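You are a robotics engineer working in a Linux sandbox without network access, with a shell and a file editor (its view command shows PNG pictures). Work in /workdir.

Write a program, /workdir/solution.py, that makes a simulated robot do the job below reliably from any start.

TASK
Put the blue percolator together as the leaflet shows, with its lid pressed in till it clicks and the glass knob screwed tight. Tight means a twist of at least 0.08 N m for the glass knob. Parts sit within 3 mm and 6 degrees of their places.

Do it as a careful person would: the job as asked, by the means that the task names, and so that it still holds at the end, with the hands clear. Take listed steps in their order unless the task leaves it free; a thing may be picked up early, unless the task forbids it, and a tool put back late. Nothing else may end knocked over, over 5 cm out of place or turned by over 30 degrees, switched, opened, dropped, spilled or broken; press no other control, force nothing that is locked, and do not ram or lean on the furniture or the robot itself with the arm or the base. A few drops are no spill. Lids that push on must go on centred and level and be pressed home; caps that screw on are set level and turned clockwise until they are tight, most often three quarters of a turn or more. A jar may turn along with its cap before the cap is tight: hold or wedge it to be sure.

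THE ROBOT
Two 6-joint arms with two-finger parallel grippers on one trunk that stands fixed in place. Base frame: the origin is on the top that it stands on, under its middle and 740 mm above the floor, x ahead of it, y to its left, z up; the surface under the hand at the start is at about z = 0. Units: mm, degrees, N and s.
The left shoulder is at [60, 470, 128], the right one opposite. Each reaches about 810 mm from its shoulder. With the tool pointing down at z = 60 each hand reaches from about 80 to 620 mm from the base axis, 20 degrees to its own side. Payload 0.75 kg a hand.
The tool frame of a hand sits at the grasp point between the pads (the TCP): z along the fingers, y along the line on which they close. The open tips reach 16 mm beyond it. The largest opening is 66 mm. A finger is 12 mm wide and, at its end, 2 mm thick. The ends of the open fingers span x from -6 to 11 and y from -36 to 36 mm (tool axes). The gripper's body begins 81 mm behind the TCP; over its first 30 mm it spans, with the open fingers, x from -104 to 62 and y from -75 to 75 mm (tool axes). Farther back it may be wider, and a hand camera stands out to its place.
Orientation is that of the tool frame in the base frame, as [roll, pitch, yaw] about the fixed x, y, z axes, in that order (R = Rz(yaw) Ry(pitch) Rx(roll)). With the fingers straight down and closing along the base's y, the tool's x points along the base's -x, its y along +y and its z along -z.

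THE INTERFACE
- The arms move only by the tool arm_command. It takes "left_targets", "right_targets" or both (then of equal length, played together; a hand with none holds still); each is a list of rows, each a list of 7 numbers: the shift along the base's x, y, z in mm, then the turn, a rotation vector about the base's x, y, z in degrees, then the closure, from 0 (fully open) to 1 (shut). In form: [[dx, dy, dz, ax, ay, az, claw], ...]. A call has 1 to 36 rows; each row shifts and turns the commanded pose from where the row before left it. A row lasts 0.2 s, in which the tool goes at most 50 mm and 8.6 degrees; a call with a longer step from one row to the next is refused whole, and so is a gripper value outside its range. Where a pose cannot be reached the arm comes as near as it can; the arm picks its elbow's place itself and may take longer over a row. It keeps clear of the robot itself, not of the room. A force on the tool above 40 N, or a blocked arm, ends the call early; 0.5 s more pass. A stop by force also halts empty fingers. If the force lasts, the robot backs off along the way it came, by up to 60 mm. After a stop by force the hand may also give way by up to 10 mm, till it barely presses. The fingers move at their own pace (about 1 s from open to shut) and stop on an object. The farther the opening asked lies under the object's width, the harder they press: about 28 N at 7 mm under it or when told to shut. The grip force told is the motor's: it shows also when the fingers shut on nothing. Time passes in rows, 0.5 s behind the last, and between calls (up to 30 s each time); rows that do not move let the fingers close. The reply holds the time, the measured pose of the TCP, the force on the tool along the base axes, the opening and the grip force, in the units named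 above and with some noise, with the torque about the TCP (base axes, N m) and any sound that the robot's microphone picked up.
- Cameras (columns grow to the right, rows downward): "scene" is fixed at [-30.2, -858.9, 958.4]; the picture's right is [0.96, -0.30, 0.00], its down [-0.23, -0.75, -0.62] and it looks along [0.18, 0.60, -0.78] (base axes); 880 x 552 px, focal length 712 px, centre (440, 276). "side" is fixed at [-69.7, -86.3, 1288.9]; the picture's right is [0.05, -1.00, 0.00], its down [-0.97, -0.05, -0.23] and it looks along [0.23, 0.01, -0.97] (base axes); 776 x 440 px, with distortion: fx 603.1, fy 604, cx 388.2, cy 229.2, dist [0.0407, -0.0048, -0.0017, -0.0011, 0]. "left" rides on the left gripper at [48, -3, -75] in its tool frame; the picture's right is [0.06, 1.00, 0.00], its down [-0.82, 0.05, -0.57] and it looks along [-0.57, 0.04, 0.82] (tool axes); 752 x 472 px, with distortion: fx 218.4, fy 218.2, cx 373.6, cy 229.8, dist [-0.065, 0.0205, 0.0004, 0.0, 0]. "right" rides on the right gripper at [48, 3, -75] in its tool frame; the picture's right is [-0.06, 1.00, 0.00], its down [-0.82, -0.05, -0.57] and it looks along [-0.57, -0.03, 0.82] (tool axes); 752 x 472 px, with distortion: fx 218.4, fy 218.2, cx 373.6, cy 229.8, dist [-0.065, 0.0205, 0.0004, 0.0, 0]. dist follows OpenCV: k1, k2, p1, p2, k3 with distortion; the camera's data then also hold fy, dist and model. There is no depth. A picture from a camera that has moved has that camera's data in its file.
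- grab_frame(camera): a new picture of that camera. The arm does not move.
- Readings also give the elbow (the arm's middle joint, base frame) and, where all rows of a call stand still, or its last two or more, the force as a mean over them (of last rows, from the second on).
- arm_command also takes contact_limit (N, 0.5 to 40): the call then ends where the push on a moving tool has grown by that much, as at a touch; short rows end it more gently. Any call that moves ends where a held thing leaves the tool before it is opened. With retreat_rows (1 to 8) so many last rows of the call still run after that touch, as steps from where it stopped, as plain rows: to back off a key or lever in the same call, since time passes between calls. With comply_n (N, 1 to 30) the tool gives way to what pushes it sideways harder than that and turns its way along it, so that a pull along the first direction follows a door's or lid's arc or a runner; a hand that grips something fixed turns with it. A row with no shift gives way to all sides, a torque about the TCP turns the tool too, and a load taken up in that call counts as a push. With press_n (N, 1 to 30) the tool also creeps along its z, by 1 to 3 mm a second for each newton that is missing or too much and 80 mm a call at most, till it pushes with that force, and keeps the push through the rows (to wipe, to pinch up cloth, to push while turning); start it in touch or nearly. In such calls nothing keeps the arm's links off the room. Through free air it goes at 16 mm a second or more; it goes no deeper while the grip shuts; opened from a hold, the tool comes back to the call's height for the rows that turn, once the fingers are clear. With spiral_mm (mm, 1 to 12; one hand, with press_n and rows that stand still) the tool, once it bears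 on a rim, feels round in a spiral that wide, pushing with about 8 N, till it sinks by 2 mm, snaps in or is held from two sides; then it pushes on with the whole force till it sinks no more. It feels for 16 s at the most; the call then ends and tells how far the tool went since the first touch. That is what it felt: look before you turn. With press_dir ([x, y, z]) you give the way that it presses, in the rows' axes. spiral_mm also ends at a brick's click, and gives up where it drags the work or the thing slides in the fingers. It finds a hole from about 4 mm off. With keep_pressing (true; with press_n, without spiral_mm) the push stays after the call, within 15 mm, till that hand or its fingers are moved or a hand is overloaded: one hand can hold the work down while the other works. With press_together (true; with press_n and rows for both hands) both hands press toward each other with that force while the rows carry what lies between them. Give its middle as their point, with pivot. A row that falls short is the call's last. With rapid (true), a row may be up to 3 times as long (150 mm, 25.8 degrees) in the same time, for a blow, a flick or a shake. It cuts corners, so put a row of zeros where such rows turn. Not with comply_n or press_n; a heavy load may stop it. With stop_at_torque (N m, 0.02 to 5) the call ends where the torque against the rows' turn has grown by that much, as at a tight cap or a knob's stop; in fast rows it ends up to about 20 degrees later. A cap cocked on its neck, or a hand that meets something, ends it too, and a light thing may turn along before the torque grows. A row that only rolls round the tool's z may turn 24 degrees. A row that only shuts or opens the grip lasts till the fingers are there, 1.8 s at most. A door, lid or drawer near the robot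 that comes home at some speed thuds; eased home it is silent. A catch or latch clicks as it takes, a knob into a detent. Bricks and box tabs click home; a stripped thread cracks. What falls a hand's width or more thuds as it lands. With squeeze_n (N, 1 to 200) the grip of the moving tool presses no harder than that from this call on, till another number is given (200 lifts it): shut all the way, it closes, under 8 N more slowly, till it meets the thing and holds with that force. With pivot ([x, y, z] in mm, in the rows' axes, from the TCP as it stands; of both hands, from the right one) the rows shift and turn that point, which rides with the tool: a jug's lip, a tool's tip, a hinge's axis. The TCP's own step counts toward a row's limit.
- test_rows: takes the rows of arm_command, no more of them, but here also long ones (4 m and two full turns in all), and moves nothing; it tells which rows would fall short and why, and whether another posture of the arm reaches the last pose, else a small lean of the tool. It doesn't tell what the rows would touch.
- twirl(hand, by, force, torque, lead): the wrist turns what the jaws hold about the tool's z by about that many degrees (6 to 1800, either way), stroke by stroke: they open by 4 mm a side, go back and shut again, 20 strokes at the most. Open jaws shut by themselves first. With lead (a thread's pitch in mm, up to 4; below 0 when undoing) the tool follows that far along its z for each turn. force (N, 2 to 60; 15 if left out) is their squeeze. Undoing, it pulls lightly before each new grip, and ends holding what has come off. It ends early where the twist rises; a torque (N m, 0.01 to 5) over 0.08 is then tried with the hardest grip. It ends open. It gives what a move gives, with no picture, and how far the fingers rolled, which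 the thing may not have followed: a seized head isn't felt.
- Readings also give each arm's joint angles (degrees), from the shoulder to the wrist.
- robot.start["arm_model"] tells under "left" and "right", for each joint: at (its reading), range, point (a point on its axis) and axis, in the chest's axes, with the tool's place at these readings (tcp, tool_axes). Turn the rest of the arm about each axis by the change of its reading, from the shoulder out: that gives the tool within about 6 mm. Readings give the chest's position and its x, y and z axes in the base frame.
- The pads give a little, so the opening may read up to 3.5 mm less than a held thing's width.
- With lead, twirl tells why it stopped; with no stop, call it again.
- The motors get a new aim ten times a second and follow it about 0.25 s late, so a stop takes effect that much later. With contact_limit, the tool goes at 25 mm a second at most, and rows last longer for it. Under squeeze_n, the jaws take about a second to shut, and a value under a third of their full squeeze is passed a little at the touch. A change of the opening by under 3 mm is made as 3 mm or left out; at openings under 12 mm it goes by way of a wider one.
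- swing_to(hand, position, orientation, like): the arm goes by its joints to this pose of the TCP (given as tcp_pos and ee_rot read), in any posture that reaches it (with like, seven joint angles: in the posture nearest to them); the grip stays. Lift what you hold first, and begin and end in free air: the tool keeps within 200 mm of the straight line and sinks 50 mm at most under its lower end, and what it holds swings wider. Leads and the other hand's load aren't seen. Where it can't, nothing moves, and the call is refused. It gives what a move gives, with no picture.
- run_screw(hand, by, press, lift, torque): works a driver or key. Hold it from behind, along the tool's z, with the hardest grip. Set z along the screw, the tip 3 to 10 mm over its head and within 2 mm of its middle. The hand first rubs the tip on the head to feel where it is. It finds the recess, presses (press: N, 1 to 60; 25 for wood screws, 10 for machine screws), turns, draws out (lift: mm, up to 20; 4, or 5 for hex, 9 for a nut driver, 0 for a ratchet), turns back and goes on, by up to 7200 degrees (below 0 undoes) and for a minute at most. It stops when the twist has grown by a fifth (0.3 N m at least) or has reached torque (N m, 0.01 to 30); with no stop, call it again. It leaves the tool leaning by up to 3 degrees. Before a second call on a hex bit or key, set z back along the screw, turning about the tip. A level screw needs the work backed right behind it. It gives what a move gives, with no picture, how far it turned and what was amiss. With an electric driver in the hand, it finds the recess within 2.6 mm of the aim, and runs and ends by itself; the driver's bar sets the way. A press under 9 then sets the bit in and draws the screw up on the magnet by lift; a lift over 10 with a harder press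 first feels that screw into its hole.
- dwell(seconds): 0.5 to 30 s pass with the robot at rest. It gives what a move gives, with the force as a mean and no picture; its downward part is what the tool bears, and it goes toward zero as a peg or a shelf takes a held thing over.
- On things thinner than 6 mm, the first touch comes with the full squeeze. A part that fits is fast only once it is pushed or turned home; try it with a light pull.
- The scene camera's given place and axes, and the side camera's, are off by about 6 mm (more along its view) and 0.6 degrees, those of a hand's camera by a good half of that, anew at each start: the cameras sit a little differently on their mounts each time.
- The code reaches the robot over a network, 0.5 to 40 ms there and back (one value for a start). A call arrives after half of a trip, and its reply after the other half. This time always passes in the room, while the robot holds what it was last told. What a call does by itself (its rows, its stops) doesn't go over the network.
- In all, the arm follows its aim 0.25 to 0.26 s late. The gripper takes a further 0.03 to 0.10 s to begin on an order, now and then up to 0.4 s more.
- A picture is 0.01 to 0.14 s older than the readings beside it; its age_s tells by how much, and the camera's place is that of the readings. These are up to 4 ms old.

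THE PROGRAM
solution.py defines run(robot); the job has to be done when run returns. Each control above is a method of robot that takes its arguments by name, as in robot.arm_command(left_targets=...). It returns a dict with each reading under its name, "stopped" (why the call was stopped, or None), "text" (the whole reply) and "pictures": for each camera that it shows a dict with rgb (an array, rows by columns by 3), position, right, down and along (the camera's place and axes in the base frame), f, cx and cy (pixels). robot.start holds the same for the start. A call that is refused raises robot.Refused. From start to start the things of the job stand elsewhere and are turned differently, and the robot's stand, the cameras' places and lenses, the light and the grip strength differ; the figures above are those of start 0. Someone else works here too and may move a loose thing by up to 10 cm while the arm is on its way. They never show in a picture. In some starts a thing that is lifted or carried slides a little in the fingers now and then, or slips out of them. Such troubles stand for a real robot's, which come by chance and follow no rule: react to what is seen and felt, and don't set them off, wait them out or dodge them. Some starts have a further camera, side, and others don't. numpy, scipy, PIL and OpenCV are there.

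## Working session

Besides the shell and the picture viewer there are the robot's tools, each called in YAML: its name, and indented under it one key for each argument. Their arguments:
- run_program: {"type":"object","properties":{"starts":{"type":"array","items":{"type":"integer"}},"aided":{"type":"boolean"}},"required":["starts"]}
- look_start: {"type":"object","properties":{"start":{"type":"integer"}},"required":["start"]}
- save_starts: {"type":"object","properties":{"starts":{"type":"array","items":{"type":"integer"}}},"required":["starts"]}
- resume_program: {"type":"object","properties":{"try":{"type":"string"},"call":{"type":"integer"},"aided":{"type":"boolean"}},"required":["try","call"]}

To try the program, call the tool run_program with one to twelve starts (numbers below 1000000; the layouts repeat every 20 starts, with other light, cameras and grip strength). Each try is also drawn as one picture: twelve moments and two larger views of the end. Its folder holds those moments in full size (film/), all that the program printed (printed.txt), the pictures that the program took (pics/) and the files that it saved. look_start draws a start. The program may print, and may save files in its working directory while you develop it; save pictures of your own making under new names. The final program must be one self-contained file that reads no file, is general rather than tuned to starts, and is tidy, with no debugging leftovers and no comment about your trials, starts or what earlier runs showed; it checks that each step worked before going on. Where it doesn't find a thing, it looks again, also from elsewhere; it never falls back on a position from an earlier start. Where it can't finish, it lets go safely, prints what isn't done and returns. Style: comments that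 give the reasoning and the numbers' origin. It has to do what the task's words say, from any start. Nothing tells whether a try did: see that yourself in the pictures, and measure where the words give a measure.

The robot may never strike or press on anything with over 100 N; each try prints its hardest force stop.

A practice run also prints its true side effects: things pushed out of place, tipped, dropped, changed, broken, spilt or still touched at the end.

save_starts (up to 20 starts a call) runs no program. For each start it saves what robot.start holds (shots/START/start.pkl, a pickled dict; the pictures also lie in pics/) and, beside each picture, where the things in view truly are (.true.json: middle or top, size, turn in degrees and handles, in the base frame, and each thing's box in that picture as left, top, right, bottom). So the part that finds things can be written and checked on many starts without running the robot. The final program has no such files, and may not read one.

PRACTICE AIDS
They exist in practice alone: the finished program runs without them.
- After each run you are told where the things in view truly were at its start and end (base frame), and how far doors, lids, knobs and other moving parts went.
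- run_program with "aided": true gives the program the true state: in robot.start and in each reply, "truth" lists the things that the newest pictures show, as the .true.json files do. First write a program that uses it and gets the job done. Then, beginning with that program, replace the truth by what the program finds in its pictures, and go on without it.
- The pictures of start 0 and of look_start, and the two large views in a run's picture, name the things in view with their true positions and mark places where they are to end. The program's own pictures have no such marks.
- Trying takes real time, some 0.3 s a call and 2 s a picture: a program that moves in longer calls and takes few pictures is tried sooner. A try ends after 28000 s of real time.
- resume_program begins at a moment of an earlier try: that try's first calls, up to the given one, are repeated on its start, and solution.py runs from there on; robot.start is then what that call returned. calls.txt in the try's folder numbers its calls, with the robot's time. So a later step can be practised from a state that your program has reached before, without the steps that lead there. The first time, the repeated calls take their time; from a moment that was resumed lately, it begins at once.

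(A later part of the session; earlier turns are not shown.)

```bash
cd /workdir && cat build.sh && wc -l src/*.py && cat src/a_base.py
```

```text
#!/bin/sh
# build.sh            -> final program;  build.sh FILE -> with dev hooks and an experiment
cd /workdir
if [ -z "$1" ]; then cat src/*.py > solution.py; else cat src/*.py dev/hooks.py "$@" > solution.py; fi
python3 -m py_compile solution.py && wc -l solution.py
  283 src/a_base.py
  327 src/b_vision.py
  136 src/c_arm.py
  243 src/d_plan.py
  258 src/e_find.py
  485 src/f_job.py
 1732 total
"""Puts the blue percolator together: stem, basket, spreader plate, lid, glass knob.

The bores of basket and plate clear the stem by about half a millimetre, while the arms'
readings are off by millimetres and degrees. So every picture of a hand camera is matched
with the outlines of the round parts, and one Kalman filter learns from the matches both
where the parts are and how each arm's readings err. All moves are aimed with what it learnt.

Units: mm, degrees, N. A pose is a 4 x 4 matrix, in the base frame unless said otherwise.
"""
import copy
import itertools
from collections import namedtuple

import cv2
import numpy as np


class Setback(Exception):
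    """A step went wrong in a way that may be put right."""


class Failed(Exception):
    """The job can't be finished."""


# ---------------------------------------------------------------- geometry

UP = np.array([0.0, 0.0, 1.0])
norm = np.linalg.norm


def turn(v):
    """The matrix of a rotation vector."""
    return cv2.Rodrigues(np.radians(np.array(v, float)))[0]


def turn_of(R):
    """The rotation vector of a matrix (cv2.Rodrigues rounds small turns to zero)."""
    v = np.array([R[2, 1] - R[1, 2], R[0, 2] - R[2, 0], R[1, 0] - R[0, 1]]) / 2
    sin, cos = norm(v), (np.trace(R) - 1) / 2
    if cos < -0.99:
        return np.degrees(cv2.Rodrigues(np.ascontiguousarray(R))[0].ravel())
    return np.degrees(v * (np.arctan2(sin, cos) / sin if sin > 1e-12 else 1.0))


def pose(place=(0, 0, 0), R=None):
    T = np.eye(4)
    T[:3, 3] = place
    if R is not None:
        T[:3, :3] = R
    return T


def nudged(T, d):
    """T shifted by d[:3] and turned about its own origin by d[3:], both in the outer axes."""
    return pose(T[:3, 3] + d[:3], turn(d[3:]) @ T[:3, :3])


def gap_between(A, B):
    """The d for which nudged(A, d) is B."""
    return np.r_[B[:3, 3] - A[:3, 3], turn_of(B[:3, :3] @ A[:3, :3].T)]


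def shifted(T, x=0.0, y=0.0, z=0.0):
    return pose(T[:3, 3] + [x, y, z], T[:3, :3])


def inverse(T):
    return pose(-T[:3, 3] @ T[:3, :3], T[:3, :3].T)


def carried(T, points):
    return np.asarray(points, float) @ T[:3, :3].T + T[:3, 3]


def way(heading):
    return np.array([np.cos(np.radians(heading)), np.sin(np.radians(heading)), 0.0])


def heading_of(v):
    return float(np.degrees(np.arctan2(v[1], v[0])))


def lean_of(T):
    """How far the z axis of T is from pointing up."""
    return float(np.degrees(np.arccos(np.clip(T[2, 2], -1, 1))))


def downward(heading, tilt=0.0):
    """The tool pointing down, its camera looking along heading; tilt swings the fingers ahead."""
    return turn([0, 0, heading]) @ turn([0, -tilt, 0]) @ np.diag([-1.0, 1.0, -1.0])


def nearest_rotation(M):
    u, _, v = np.linalg.svd(M)
    return u @ v


# ---------------------------------------------------------------- the parts

class Shape:
    """A part that is round about its z axis, with its foot at z = 0.

    profile: its section as (r, z) corners; rings: the corners that show as sharp edges;
    flanks: stretches of the section whose silhouette shows; under: the rings that show from below.
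    Of glass, only the silhouette shows.
    """

    def __init__(self, profile, rings, flanks=(), under=None, glass=False):
        self.profile = np.array(profile, float)
        self.rings, self.flanks, self.under, self.glass = rings, flanks, under or rings, glass
        self.radius, self.height = self.profile.max(0)

    def middle(self, T):
        return carried(T, UP * self.height / 2)

    def span(self, T):
        """The heights of its lowest and its highest point."""
        r, z = self.profile.T
        axis, rim = T[2, 3] + z * T[2, 2], r * norm(T[:2, 2])
        return (axis - rim).min(), (axis + rim).max()

    def outline(self, eye):
        """Points and tangents of the edges that are seen from eye (all in the part's frame)."""
        points, tangents = [], []
        for r, z in self.rings if eye[2] > 0 else self.under:
            a = np.linspace(0, 2 * np.pi, int(20 + 1.4 * r), endpoint=False)
            points.append(np.c_[r * np.cos(a), r * np.sin(a), np.full(len(a), z)])
            tangents.append(np.c_[-np.sin(a), np.cos(a), np.zeros(len(a))])
        for (r0, z0), (r1, z1) in self.flanks:
            slope = (r1 - r0) / (z1 - z0)
            grazing = (r0 + slope * (eye[2] - z0)) / max(np.hypot(eye[0], eye[1]), 1e-6)
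            z = np.linspace(z0, z1, int(4 + (z1 - z0) / 5))[1:-1]
            r = r0 + slope * (z - z0)
            for sign in (1, -1) if abs(grazing) < 0.97 else ():
                a = np.arctan2(eye[1], eye[0]) + sign * np.arccos(grazing)
                points.append(np.c_[r * np.cos(a), r * np.sin(a), z])
                tangents.append(np.tile([slope * np.cos(a), slope * np.sin(a), 1], (len(z), 1)))
        points, tangents = np.vstack(points), np.vstack(tangents)
        seen = ~self.hides(points, eye)
        if self.glass:
            seen &= ~self.hides(points, 2 * points - eye)
        return points[seen], tangents[seen]

    def hides(self, points, eye, swell=-0.05):
        """Which points lie behind this part's surface, taken swell mm wider, as seen from eye."""
        length = norm(eye - points, axis=1)
        x, y, z = points.T
        dx, dy, dz = (eye - points).T / length
        hit = np.zeros(len(points), bool)
        with np.errstate(divide="ignore", invalid="ignore"):
            for (r0, z0), (r1, z1) in zip(self.profile, self.profile[1:]):
                if z0 == z1:
                    t = (z0 - z) / dz
                    r = np.hypot(x + t * dx, y + t * dy)
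                    hit |= (t > 0.8) & (t < length) & (r > min(r0, r1)) & (r < max(r0, r1) + swell)
                    continue
                slope = (r1 - r0) / (z1 - z0)
                r, dr = r0 + swell + slope * (z - z0), slope * dz
                a, b, c = dx * dx + dy * dy - dr * dr, x * dx + y * dy - r * dr, x * x + y * y - r * r
                root = np.sqrt(b * b - a * c)
                for t in ((-b - root) / a, (-b + root) / a):
                    hit |= (t > 0.8) & (t < length) & ((z + t * dz - z0) * (z + t * dz - z1) < 0)
        return hit


# Overall sizes are the parts' own; the other figures were measured in close pictures.
SHAPES = {
    "pot": Shape([(0, 0), (55, 0), (55, 4), (47.5, 135), (43.8, 135), (51, 4), (0, 4)],
                 [(55, 4), (47.6, 135), (43.8, 135)], [((55, 4), (47.5, 128))]),
    "stem": Shape([(0, 0), (25.2, 0), (25.2, 3.6), (4.2, 16), (4.2, 69), (9, 69), (9, 72.2), (4.2, 72.2),
                   (4.2, 131), (2.2, 135), (0, 135)],
                  [(25.2, 3.6), (9, 72.2), (4.2, 131), (2.2, 135)],
                  [((4.2, 18), (4.2, 68)), ((4.2, 76), (4.2, 131))], [(25.2, 0), (9, 69), (4.2, 131)]),
    "basket": Shape([(4.8, 0), (30, 0), (30, 44.6), (29, 45), (27.4, 45), (27.4, 2), (7.5, 2), (7.5, 40),
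                     (4.8, 40), (4.8, 0)],
                    [(30, 0), (30, 44.6), (27.4, 45), (7.5, 40), (4.8, 40)], [((30, 0), (30, 44))],
                    [(4.8, 0), (30, 0), (30, 44.6)]),
    "plate": Shape([(4.7, 5), (23, 5), (23, 0), (27, 0), (27, 5.5), (30.9, 5.5), (30.9, 7.4), (9.9, 7.8),
                    (9.9, 18.2), (4.7, 18.2), (4.7, 5)],
                   [(30.9, 7.4), (9.9, 7.8), (9.9, 18.2), (4.7, 18.2)],
                   under=[(4.7, 5), (23, 0), (27, 0), (30.9, 5.5)]),
    "lid": Shape([(11.75, 18), (39.5, 6), (39.5, 0), (43.3, 0), (43.3, 6), (48.4, 6), (48.4, 7.8), (16.9, 20),
                  (16.9, 28), (11.75, 28), (11.75, 18)],
                 [(48.4, 7.8), (16.9, 28), (11.75, 28)], under=[(11.75, 18), (39.5, 0), (43.3, 0), (48.4, 6)]),
    "knob": Shape([(0, 0), (11, 0), (11, 7), (17, 7), (16, 20), (10.5, 27.5), (4, 30), (0, 30)],
                  [(11, 0), (17, 7), (16, 20), (10.5, 27.5), (4, 30)],
                  [((11, 0), (11, 7)), ((17, 7), (16, 20)), ((16, 20), (10.5, 27.5))], glass=True),
}


class Fingers:
    """The two fingers in the tool frame, measured in the hand cameras' pictures."""

    # Straight edges of one finger's silhouette: from, to, number of points. y counts from the pad.
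    EDGES = [((5.0, 0.0, 16.55), (0.6, -0.05, 16.5), 5),
             ((-2.05, 0.28, 13.0), (-23.6, 6.25, -46.1), 24),
             ((9.56, 3.54, 13.1), (14.9, 14.9, -13.6), 16)]
    # Corners of two hulls that cover a finger in the picture: its blade and its root.
    HULLS = [[(10.3, 0, 16.5), (-0.8, 0, 16.5), (9, 2.5, 16.5), (-27, 7, -53), (19, 24, -34),
              (20, 5, -40), (-20, 24, -60)],
             [(24, 5, -38), (22, 30, -37), (22, 90, -37), (30, 90, -70), (-27, 7, -53), (-5, 7, -90),
              (-5, 90, -90)]]

    def __init__(self, gap):
        self.sides = [lambda p, s=s: (np.array(p, float) + [0, gap / 2, 0]) * [1, s, 1] for s in (1, -1)]

    def outline(self, eye):
        lines = [(side(a), side(b), n) for side in self.sides for a, b, n in self.EDGES]
        return (np.vstack([np.linspace(a, b, n) for a, b, n in lines]),
                np.vstack([np.tile(b - a, (n, 1)) for a, b, n in lines]))

    def hulls(self):
        return [side(hull) for side in self.sides for hull in self.HULLS]


# ---------------------------------------------------------------- the arms' kinematics

# From robot.start["arm_model"]: the shoulders, the elbow's offset and the links' lengths.
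SHOULDER = {"left": np.array([60.0, 470.0, 128.0]), "right": np.array([60.0, -470.0, 128.0])}
ELBOW_OFFSET, UPPER_ARM, FOREARM, HAND = 59.55, 300.0, 300.0, 199.8
FULL_STRETCH = 604.0
# The joints' ranges; the wrist's are narrowed, so that it never flips over.
LOWEST, HIGHEST = np.array([-170, -100, 2, -85, 10, -166]), np.array([170, 70, 176, 85, 126, 166])

# What the readings miss, as standard deviations: the joints' zeros (the wrist's err most), the
# shoulder's place and tilt, three link lengths, three sags, the camera's place and turn on its mount.
ARM_ERRORS = np.array([1.0, 1.0, 1.2, 2.5, 1.8, 2.5, 2.0, 2.0, 2.0, 0.6, 0.6, 1.0, 1.0, 0.8,
                       0.5, 0.4, 0.3, 3.5, 3.0, 4.0, 0.3, 0.3, 0.3])
MOUNT = slice(17, 23)


def joints_for(side, tool):
    """The six joint angles, elbow up, that put the tool there."""
    wrist = stretch_of(side, tool)
    upper, span = np.hypot(ELBOW_OFFSET, UPPER_ARM), norm(wrist)
    crook = np.arctan2(ELBOW_OFFSET, UPPER_ARM)
    bend = np.arccos(np.clip((span**2 - upper**2 - FOREARM**2) / (2 * upper * FOREARM), -1, 1))
    rise = np.arccos(np.clip((span**2 + upper**2 - FOREARM**2) / (2 * span * upper), -1, 1))
    q = np.degrees([np.arctan2(wrist[1], wrist[0]),
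                    np.arctan2(np.hypot(*wrist[:2]), wrist[2]) - rise - crook, bend + crook])
    M = (turn([0, 0, q[0]]) @ turn([0, q[1] + q[2], 0])).T @ tool[:3, :3]
    return np.r_[q, np.degrees([np.arctan2(M[1, 2], M[0, 2]), np.arccos(np.clip(M[2, 2], -1, 1)),
                                np.arctan2(M[2, 1], -M[2, 0])])]


def tool_at(side, q, e=np.zeros(len(ARM_ERRORS))):
    """The tool's pose at joint angles q, for an arm with the errors e."""
    upper, fore, hand = np.sin(np.radians([q[1] + 11, q[1] + q[2], q[1] + q[2] + q[4]]))
    q = q + e[:6] + [0, e[14] * (upper + fore), e[15] * fore, 0, e[16] * hand, 0]
    R = turn([e[9], e[10], 0]) @ turn([0, 0, q[0]]) @ turn([0, q[1], 0])
    place = SHOULDER[side] + e[6:9] + R @ [ELBOW_OFFSET, 0, UPPER_ARM + e[11]]
    R = R @ turn([0, q[2], 0])
    place = place + R[:, 2] * (FOREARM + e[12])
    R = R @ turn([0, 0, q[3]]) @ turn([0, q[4], 0]) @ turn([0, 0, q[5]])
    return pose(place + R[:, 2] * (HAND + e[13]), R)


def stretch_of(side, tool):
    """From the shoulder to the wrist."""
    return tool[:3, 3] - HAND * tool[:3, 2] - SHOULDER[side]


def in_reach(side, tool):
    """Whether the arm gets there, with enough to spare for its errors."""
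    q = joints_for(side, tool)
    return norm(stretch_of(side, tool)) < FULL_STRETCH - 14 and all((LOWEST + 5 < q) & (q < HIGHEST - 5))


def reachable(side, tool, spare):
    """The pose itself, or else one near it that is so many degrees and millimetres inside the limits."""
    out = stretch_of(side, tool)
    tool = shifted(tool, *out * min(0.0, (FULL_STRETCH - spare) / norm(out) - 1))
    q = joints_for(side, tool)
    inside = np.clip(q, LOWEST + spare, HIGHEST - spare)
    return tool if (inside == q).all() else tool_at(side, inside)


def read_pose(reply, side):
    roll, pitch, yaw = reply[side + "_ee_rot"]
    return pose(reply[side + "_tcp_pos"], turn([0, 0, yaw]) @ turn([0, pitch, 0]) @ turn([roll, 0, 0]))
```

```bash
cd /workdir && cat src/b_vision.py
```

```text
# ---------------------------------------------------------------- pictures

def camera_pose(picture):
    axes = np.array([picture["right"], picture["down"], picture["along"]], float).T
    return pose(picture["position"], nearest_rotation(axes))


def edge_field(image, floor):
    """Edge strength (0 to 1) and direction at each pixel, as the cosine and sine of twice its angle.

    Doubling the angle makes light-to-dark and dark-to-light alike, which polished metal needs,
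    and lets clutter average to nothing. Slopes under floor count little.
    """
    gx = cv2.Sobel(image, cv2.CV_32F, 1, 0, scale=1 / 8)
    gy = cv2.Sobel(image, cv2.CV_32F, 0, 1, scale=1 / 8)
    xx, yy, xy = (cv2.transform(g, np.ones((1, 3))) for g in (gx * gx, gy * gy, gx * gy))
    scale = floor**2 + cv2.dilate(xx + yy, np.ones((3, 3)))
    return cv2.merge([(xx - yy) / scale, 2 * xy / scale])


def sample(image, pixels, how=cv2.INTER_LINEAR):
    return cv2.remap(image, np.asarray(pixels, np.float32), None, how)


class Shot:
    """A picture of a hand camera, with the arm's joint angles and the fingers' gap."""

    def __init__(self, picture, side, mount, gap):
        self.side, self.mount, self.gap = side, mount, gap
        self.rgb = np.asarray(picture["rgb"])[..., :3]
        self.focus = np.array([picture["f"], picture.get("fy", picture["f"])], float)
        self.middle = np.array([picture["cx"], picture["cy"]], float)
        self.lens = np.array(picture.get("dist", np.zeros(5)), float)
        self.joints = joints_for(side, camera_pose(picture) @ inverse(mount))
        # The root evens out the grain between the pot's dark inside and the bright table.
        self.image = cv2.GaussianBlur(np.sqrt(self.rgb.astype(np.float32) + 4), (0, 0), 0.6)
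        slopes = norm(self.image[:170:3, 2::3] - self.image[:170:3, :-2:3], axis=2) / 2
        self.floor = max(0.1, 2.5 * float(np.median(slopes)))
        self.edges = edge_field(self.image, self.floor)
        self.free = np.ones(self.rgb.shape[:2], np.uint8)

    def pixels(self, points):
        """Where points of the camera's frame show; those behind it land outside the picture."""
        x, y = (points[..., i] / np.maximum(points[..., 2], 1e-3) for i in (0, 1))
        k1, k2, p1, p2, k3 = self.lens
        r = np.minimum(x * x + y * y, 6.0)
        gain = 1 + r * (k1 + r * (k2 + r * k3))
        bent = [x * gain + 2 * p1 * x * y + p2 * (r + 2 * x * x),
                y * gain + 2 * p2 * x * y + p1 * (r + 2 * y * y)]
        return np.clip(np.stack(bent, -1) * self.focus + self.middle, -3000, 3000)

    def cover(self, corners, margin=3):
        """Marks the picture of a convex body (corners in the camera's frame) as of no use."""
        a, b = np.triu_indices(len(corners), 1)
        points = np.linspace(corners[a], corners[b], 12).reshape(-1, 3)
        points = points[points[:, 2] > 0.3 * norm(points[:, :2], axis=1)]
        if len(points) > 2:
            hull = cv2.convexHull(np.round(self.pixels(points)).astype(np.int32))
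            cv2.fillConvexPoly(self.free, hull, 0)
            cv2.polylines(self.free, [hull], True, 0, 2 * margin)

    def is_free(self, pixels):
        return sample(self.free, pixels.reshape(-1, 1, 2), cv2.INTER_NEAREST).ravel() > 0


def project(shot, shape, T, in_view):
    """The outline of a part at T (camera frame): its pixels, their normals, and how they move with a nudge."""
    points, tangents = shape.outline(inverse(T)[:3, 3])
    points, tangents = carried(T, points), tangents @ T[:3, :3].T
    pixels = shot.pixels(points)
    keep = in_view(points, pixels)
    points, tangents, pixels = points[keep], tangents[keep], pixels[keep]
    slope = np.stack([shot.pixels(points + d) - pixels for d in 0.01 * np.eye(3)], -1) / 0.01
    along = np.einsum("nij,nj->ni", slope, tangents)
    normals = along[:, ::-1] * [-1, 1] / np.maximum(norm(along, axis=1), 1e-9)[:, None]
    swing = np.stack([np.cross(axis, points - T[:3, 3]) for axis in np.radians(np.eye(3))], -1)
    return pixels, normals, np.concatenate([slope, slope @ swing], -1)


def agreement(field, pixels, normals, slope, nudges):
    """For each nudge and each point of an outline, how well the edge field runs along it."""
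    values = sample(field, pixels + (nudges @ slope.reshape(-1, 6).T).reshape(len(nudges), -1, 2))
    return values[..., 0] * (normals[:, 0] ** 2 - normals[:, 1] ** 2) + values[..., 1] * 2 * normals.prod(1)


class Match:
    """An outline fitted to a picture.

    The part is expected at `seen_at` (camera frame) nudged by `mean`, with covariance `spread`.
    The result is the nudge `shift`, its covariance `cov`, the `share` of the outline that
    lies on an edge of the picture, the `count` of outline points that were in view, and
    the `reach` in pixels over which it had to be sought.
    """

    def __init__(self, shot, shape, seen_at, mean, spread, in_view, start=None):
        self.shot, self.shape, self.seen_at, self.in_view = shot, shape, seen_at, in_view
        self.mean, self.spread, self.firmness = mean, spread, np.linalg.inv(spread)
        self.shift, self.cov, self.share, self.count, self.worth = mean, spread, 0.0, 0, -np.inf
        self.surprise, self.reach = 0.0, 0.0
        for shift in self.search() if start is None else [start]:
            self.refine(shift)

    @property
    def pose(self):
        return nudged(self.seen_at, self.shift)

    @property
    def whole(self):
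        """How much of the outline was in view."""
        return self.count / max(len(self.shape.outline(inverse(self.pose)[:3, 3])[0]), 1)

    def project(self, shift):
        return project(self.shot, self.shape, nudged(self.seen_at, shift), self.in_view)

    def search(self):
        """Starts for refine: random nudges, in narrowing rounds on ever sharper edge fields."""
        pixels, _, slope = self.project(self.mean)
        if len(pixels) < 12:
            return []
        root = np.linalg.cholesky(self.spread)
        reach = self.reach = np.sqrt(((slope @ root) ** 2).sum((1, 2)).mean())
        dice = np.random.default_rng(0)
        starts, width = [self.mean], 1.4
        while reach * width > 0.8:
            blur = max(0.6, reach * width / 9)
            field = cv2.GaussianBlur(self.shot.edges, (0, 0), blur)
            found = []
            for start in starts:
                pixels, normals, moves = self.project(start)
                if len(pixels) < 12:
                    continue
                steps = dice.normal(size=(2400 // len(starts), 6)) @ root.T * width
                steps[0] = 0
                off = start + steps - self.mean
                cost = ((off @ self.firmness) * off).sum(1)
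                scores = agreement(field, pixels, normals, moves, steps).mean(1) * (1 - np.minimum(cost / 150, 0.5))
                found += [(scores[k], start + steps[k]) for k in np.argsort(-scores)[:30]]
            # Rival starts are kept apart, since a rim's inner edge also fits its outer one.
            starts = []
            for _, shift in sorted(found, key=lambda f: -f[0]):
                if len(starts) < 4 and all(np.sqrt(((slope @ (shift - s)) ** 2).sum(1).mean()) > 2.5 * blur
                                           for s in starts):
                    starts.append(shift)
            width /= 2.5
            if not starts:
                break
        return starts

    def offsets(self, pixels, normals, window):
        """Along each normal, the offset of the likeliest edge in the window, and its weight."""
        steps = np.arange(-window - 1.5, window + 1.6, 0.5)
        lines = pixels[:, None] + steps[:, None] * normals[:, None]
        tangents = 0.8 * normals[:, None, ::-1] * [-1, 1]
        values = sum(sample(self.shot.image, lines + k * tangents, cv2.INTER_CUBIC) for k in (-1, 0, 1)) / 3
        rise = norm(values[:, 2:] - values[:, :-2], axis=2)
        left, mid, right = rise[:, :-2], rise[:, 1:-1], rise[:, 2:]
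        place = steps[2:-2] + 0.25 * (left - right) / np.minimum(left - 2 * mid + right, -1e-6)
        strength = mid**2 / (mid**2 + (2 * self.shot.floor) ** 2) * ((mid > left) & (mid >= right))
        best = (strength * np.exp(-np.minimum((place / window) ** 2, 20) * 1.5)).argmax(1)
        rows = np.arange(len(pixels))
        return np.clip(place[rows, best], -9, 9), strength[rows, best]

    def refine(self, shift):
        """Robust least squares on the edges' offsets; keeps the result if it is the best so far."""
        for window in (3.0, 2.0, 2.0, 1.5, 1.5, 1.5):
            pixels, normals, slope = self.project(shift)
            if len(pixels) < 12:
                return
            offsets, strength = self.offsets(pixels, normals, window)
            rows = np.einsum("ni,nij->nj", normals, slope)
            # Neighbours on an edge err alike, so all count as 25 free points good to 0.3 px.
            weight = strength / (1 + (3.5 * offsets / window) ** 2) * min(1, 25 / len(pixels)) / 0.3**2
            cov = np.linalg.inv(self.firmness + (rows.T * weight) @ rows)
            shift = shift + cov @ (rows.T @ (weight * offsets) - self.firmness @ (shift - self.mean))
        aligned = agreement(self.shot.edges, pixels, normals, slope, np.zeros((1, 6)))[0]
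        share = float(np.mean(np.exp(-(offsets / 0.9) ** 2) * np.clip(aligned / 0.6, 0, 1) * (strength > 0)))
        surprise = float((shift - self.mean) @ self.firmness @ (shift - self.mean))
        if share - surprise / 250 > self.worth:
            self.shift, self.cov, self.share, self.count = shift, cov, share, len(pixels)
            self.surprise, self.worth = surprise, share - surprise / 250


def edge_bias(shape, T):
    """The covariance of the nudge by which blur and glare shift a whole outline alike, by half a pixel.

    That misleads most about the distance of a small, far part, which only its size tells; as that
    error is alike from look to look, it counts double.
    """
    middle = shape.middle(T)
    far = norm(middle)
    ray, size = middle / far, max(shape.radius, shape.height / 2)
    slip = 0.5 * far / 218  # in mm at the part; 218 px is the focal length
    cov = np.diag([slip] * 3 + [np.degrees(slip / size)] * 3) ** 2
    cov[:3, :3] += np.outer(ray, ray) * (2 * slip * far / size) ** 2
    lever = np.eye(6)
    lever[:3, 3:] = np.radians(np.cross(np.eye(3), T[:3, 3] - middle).T)
    return lever @ cov @ lever.T


# ---------------------------------------------------------------- what the robot believes

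class World:
    """One Kalman filter over both arms' errors and the poses of the parts.

    A part's six numbers nudge its `anchor`: a pose in the base frame, or in the tool frame
    of its `holder`.
    """

    def __init__(self):
        sizes = {"left": len(ARM_ERRORS), "right": len(ARM_ERRORS), **dict.fromkeys(SHAPES, 6)}
        ends = np.cumsum(list(sizes.values()))
        self.slots = {name: np.arange(end - sizes[name], end) for name, end in zip(sizes, ends)}
        self.x = np.zeros(ends[-1])
        self.P = np.diag(np.r_[ARM_ERRORS, ARM_ERRORS, np.ones(6 * len(SHAPES))] ** 2)
        self.anchor, self.holder, self.on = {}, {}, {}
        self.leaflet, self.handles = None, range(0, 360, 20)

    def put(self, name, T, sd, holder=None, on=None):
        """Starts a part's estimate anew at T; if it is on another part, it shares that one's errors."""
        slot = self.slots[name]
        self.x[slot], self.P[slot], self.P[:, slot] = 0, 0, 0
        if on:
            self.P[slot] = self.P[self.slots[on]]
            self.P[:, slot] = self.P[:, self.slots[on]]
        self.P[slot, slot] += np.square(sd)
        self.anchor[name], self.holder[name], self.on[name] = T, holder, on

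    def doubt(self, names, sd):
        """Widens the estimate of parts that may have moved together."""
        for a, b in itertools.product(names, repeat=2):
            self.P[self.slots[a], self.slots[b]] += np.square(sd)

    def together(self, name):
        """The parts that move along with this one: the pot and what sits in it are one lot."""
        lot = [n for n in self.anchor if n == "pot" or self.on[n]]
        return lot if name in lot else [name]

    def forget(self, name):
        self.anchor.pop(name, None)
        self.holder.pop(name, None)

    def where(self, name, x=None):
        """A part's pose, in the tool frame if it is held."""
        return nudged(self.anchor[name], (self.x if x is None else x)[self.slots[name]])

    def true_tool(self, side, read):
        return tool_at(side, joints_for(side, read), self.x[self.slots[side]])

    def reading_for(self, side, tool):
        """What the arm reads when its tool truly is at this pose."""
        read = tool
        for _ in range(4):
            read = nudged(read, gap_between(self.true_tool(side, read), tool))
        return read

    def seen_from(self, shot, name=None, x=None):
        """A part's pose in the camera's frame; "tool" gives the tool's, no name the base's."""
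        x = self.x if x is None else x
        errors = x[self.slots[shot.side]]
        T = inverse(nudged(shot.mount, errors[MOUNT]))
        if name == "tool":
            return T
        if self.holder.get(name) != shot.side:
            T = T @ inverse(tool_at(shot.side, shot.joints, errors))
        return T if name is None else T @ self.where(name, x)

    def mask_fingers(self, shot):
        shot.free[:] = 1
        shot.free[:4] = shot.free[:, :4] = shot.free[:, -4:] = 0
        shot.free[405:] = 0  # the gripper's body fills the rows below
        for hull in Fingers(shot.gap).hulls():
            shot.cover(carried(self.seen_from(shot, "tool"), hull))

    def unhidden(self, shot, name):
        """A test of points (camera frame) for being hidden by the fingers or by another part."""
        others = [(SHAPES[n], inverse(self.seen_from(shot, n))) for n in self.anchor
                  if n != name and self.holder[n] in (None, shot.side)]

        def in_view(points, pixels):
            keep = shot.is_free(pixels) if len(points) else np.zeros(0, bool)
            for shape, T in others:
                near = carried(T, points)
                # Only a part whose bounding ball some ray meets is worth the full test.
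                ray = (near - T[:3, 3]) / norm(points, axis=1)[:, None]
                miss = norm(np.cross(ray, UP * shape.height / 2 - T[:3, 3]), axis=1)
                if (miss < np.hypot(shape.radius, shape.height / 2) + 2).any():
                    keep &= ~(shape.hides(near, T[:3, 3], 1.0) | shape.hides(near, T[:3, 3], -1.0))
            return keep
        return in_view

    def match(self, shot, name, last=None):
        """Fits a part ("tool": the fingers) to a shot, from the pose `last` if one is known.

        Nothing is learnt until `accept`.
        """
        if name == "tool":
            shape, in_view = Fingers(shot.gap), lambda points, pixels: np.ones(len(points), bool)
        else:
            shape, in_view = SHAPES[name], self.unhidden(shot, name)
        used = np.r_[self.slots[shot.side], self.slots.get(name, [])].astype(int)
        # The readings' own noise and what the error model leaves over, as a nudge of the camera.
        noise = np.diag([0.03] * 3 + [0.01] * 3 if name == "tool" or self.holder[name]
                        else [0.18] * 3 + [0.05] * 3) ** 2
        x, reach = self.x, 0.0
        for _ in range(3):
            T = self.seen_from(shot, name, x)
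            A = np.zeros((6, len(x)))
            for i in used:
                A[:, i] = gap_between(T, self.seen_from(shot, name, x + 0.01 * (np.arange(len(x)) == i))) / 0.01
            lever = np.eye(6)
            lever[:3, 3:] = np.radians(np.cross(np.eye(3), T[:3, 3]).T)
            spread = A @ self.P @ A.T + lever @ noise @ lever.T + (0 if name == "tool" else edge_bias(shape, T))
            found = Match(shot, shape, T, A @ (self.x - x), spread, in_view,
                          None if last is None else gap_between(T, last))
            gain = self.P @ A.T @ found.firmness
            x = self.x + gain @ (found.shift - found.mean)
            last, reach = found.pose, max(reach, found.reach)
            # The error model is linear only over small corrections: after a large one, once more.
            if found.count == 0 or (norm(found.shift[:3]) < 3 and norm(found.shift[3:]) < 1):
                break
        found.x, found.P, found.reach = x, self.P - gain @ (spread - found.cov) @ gain.T, reach
        return found

    def accept(self, found):
        self.x, self.P = found.x, (found.P + found.P.T) / 2
```

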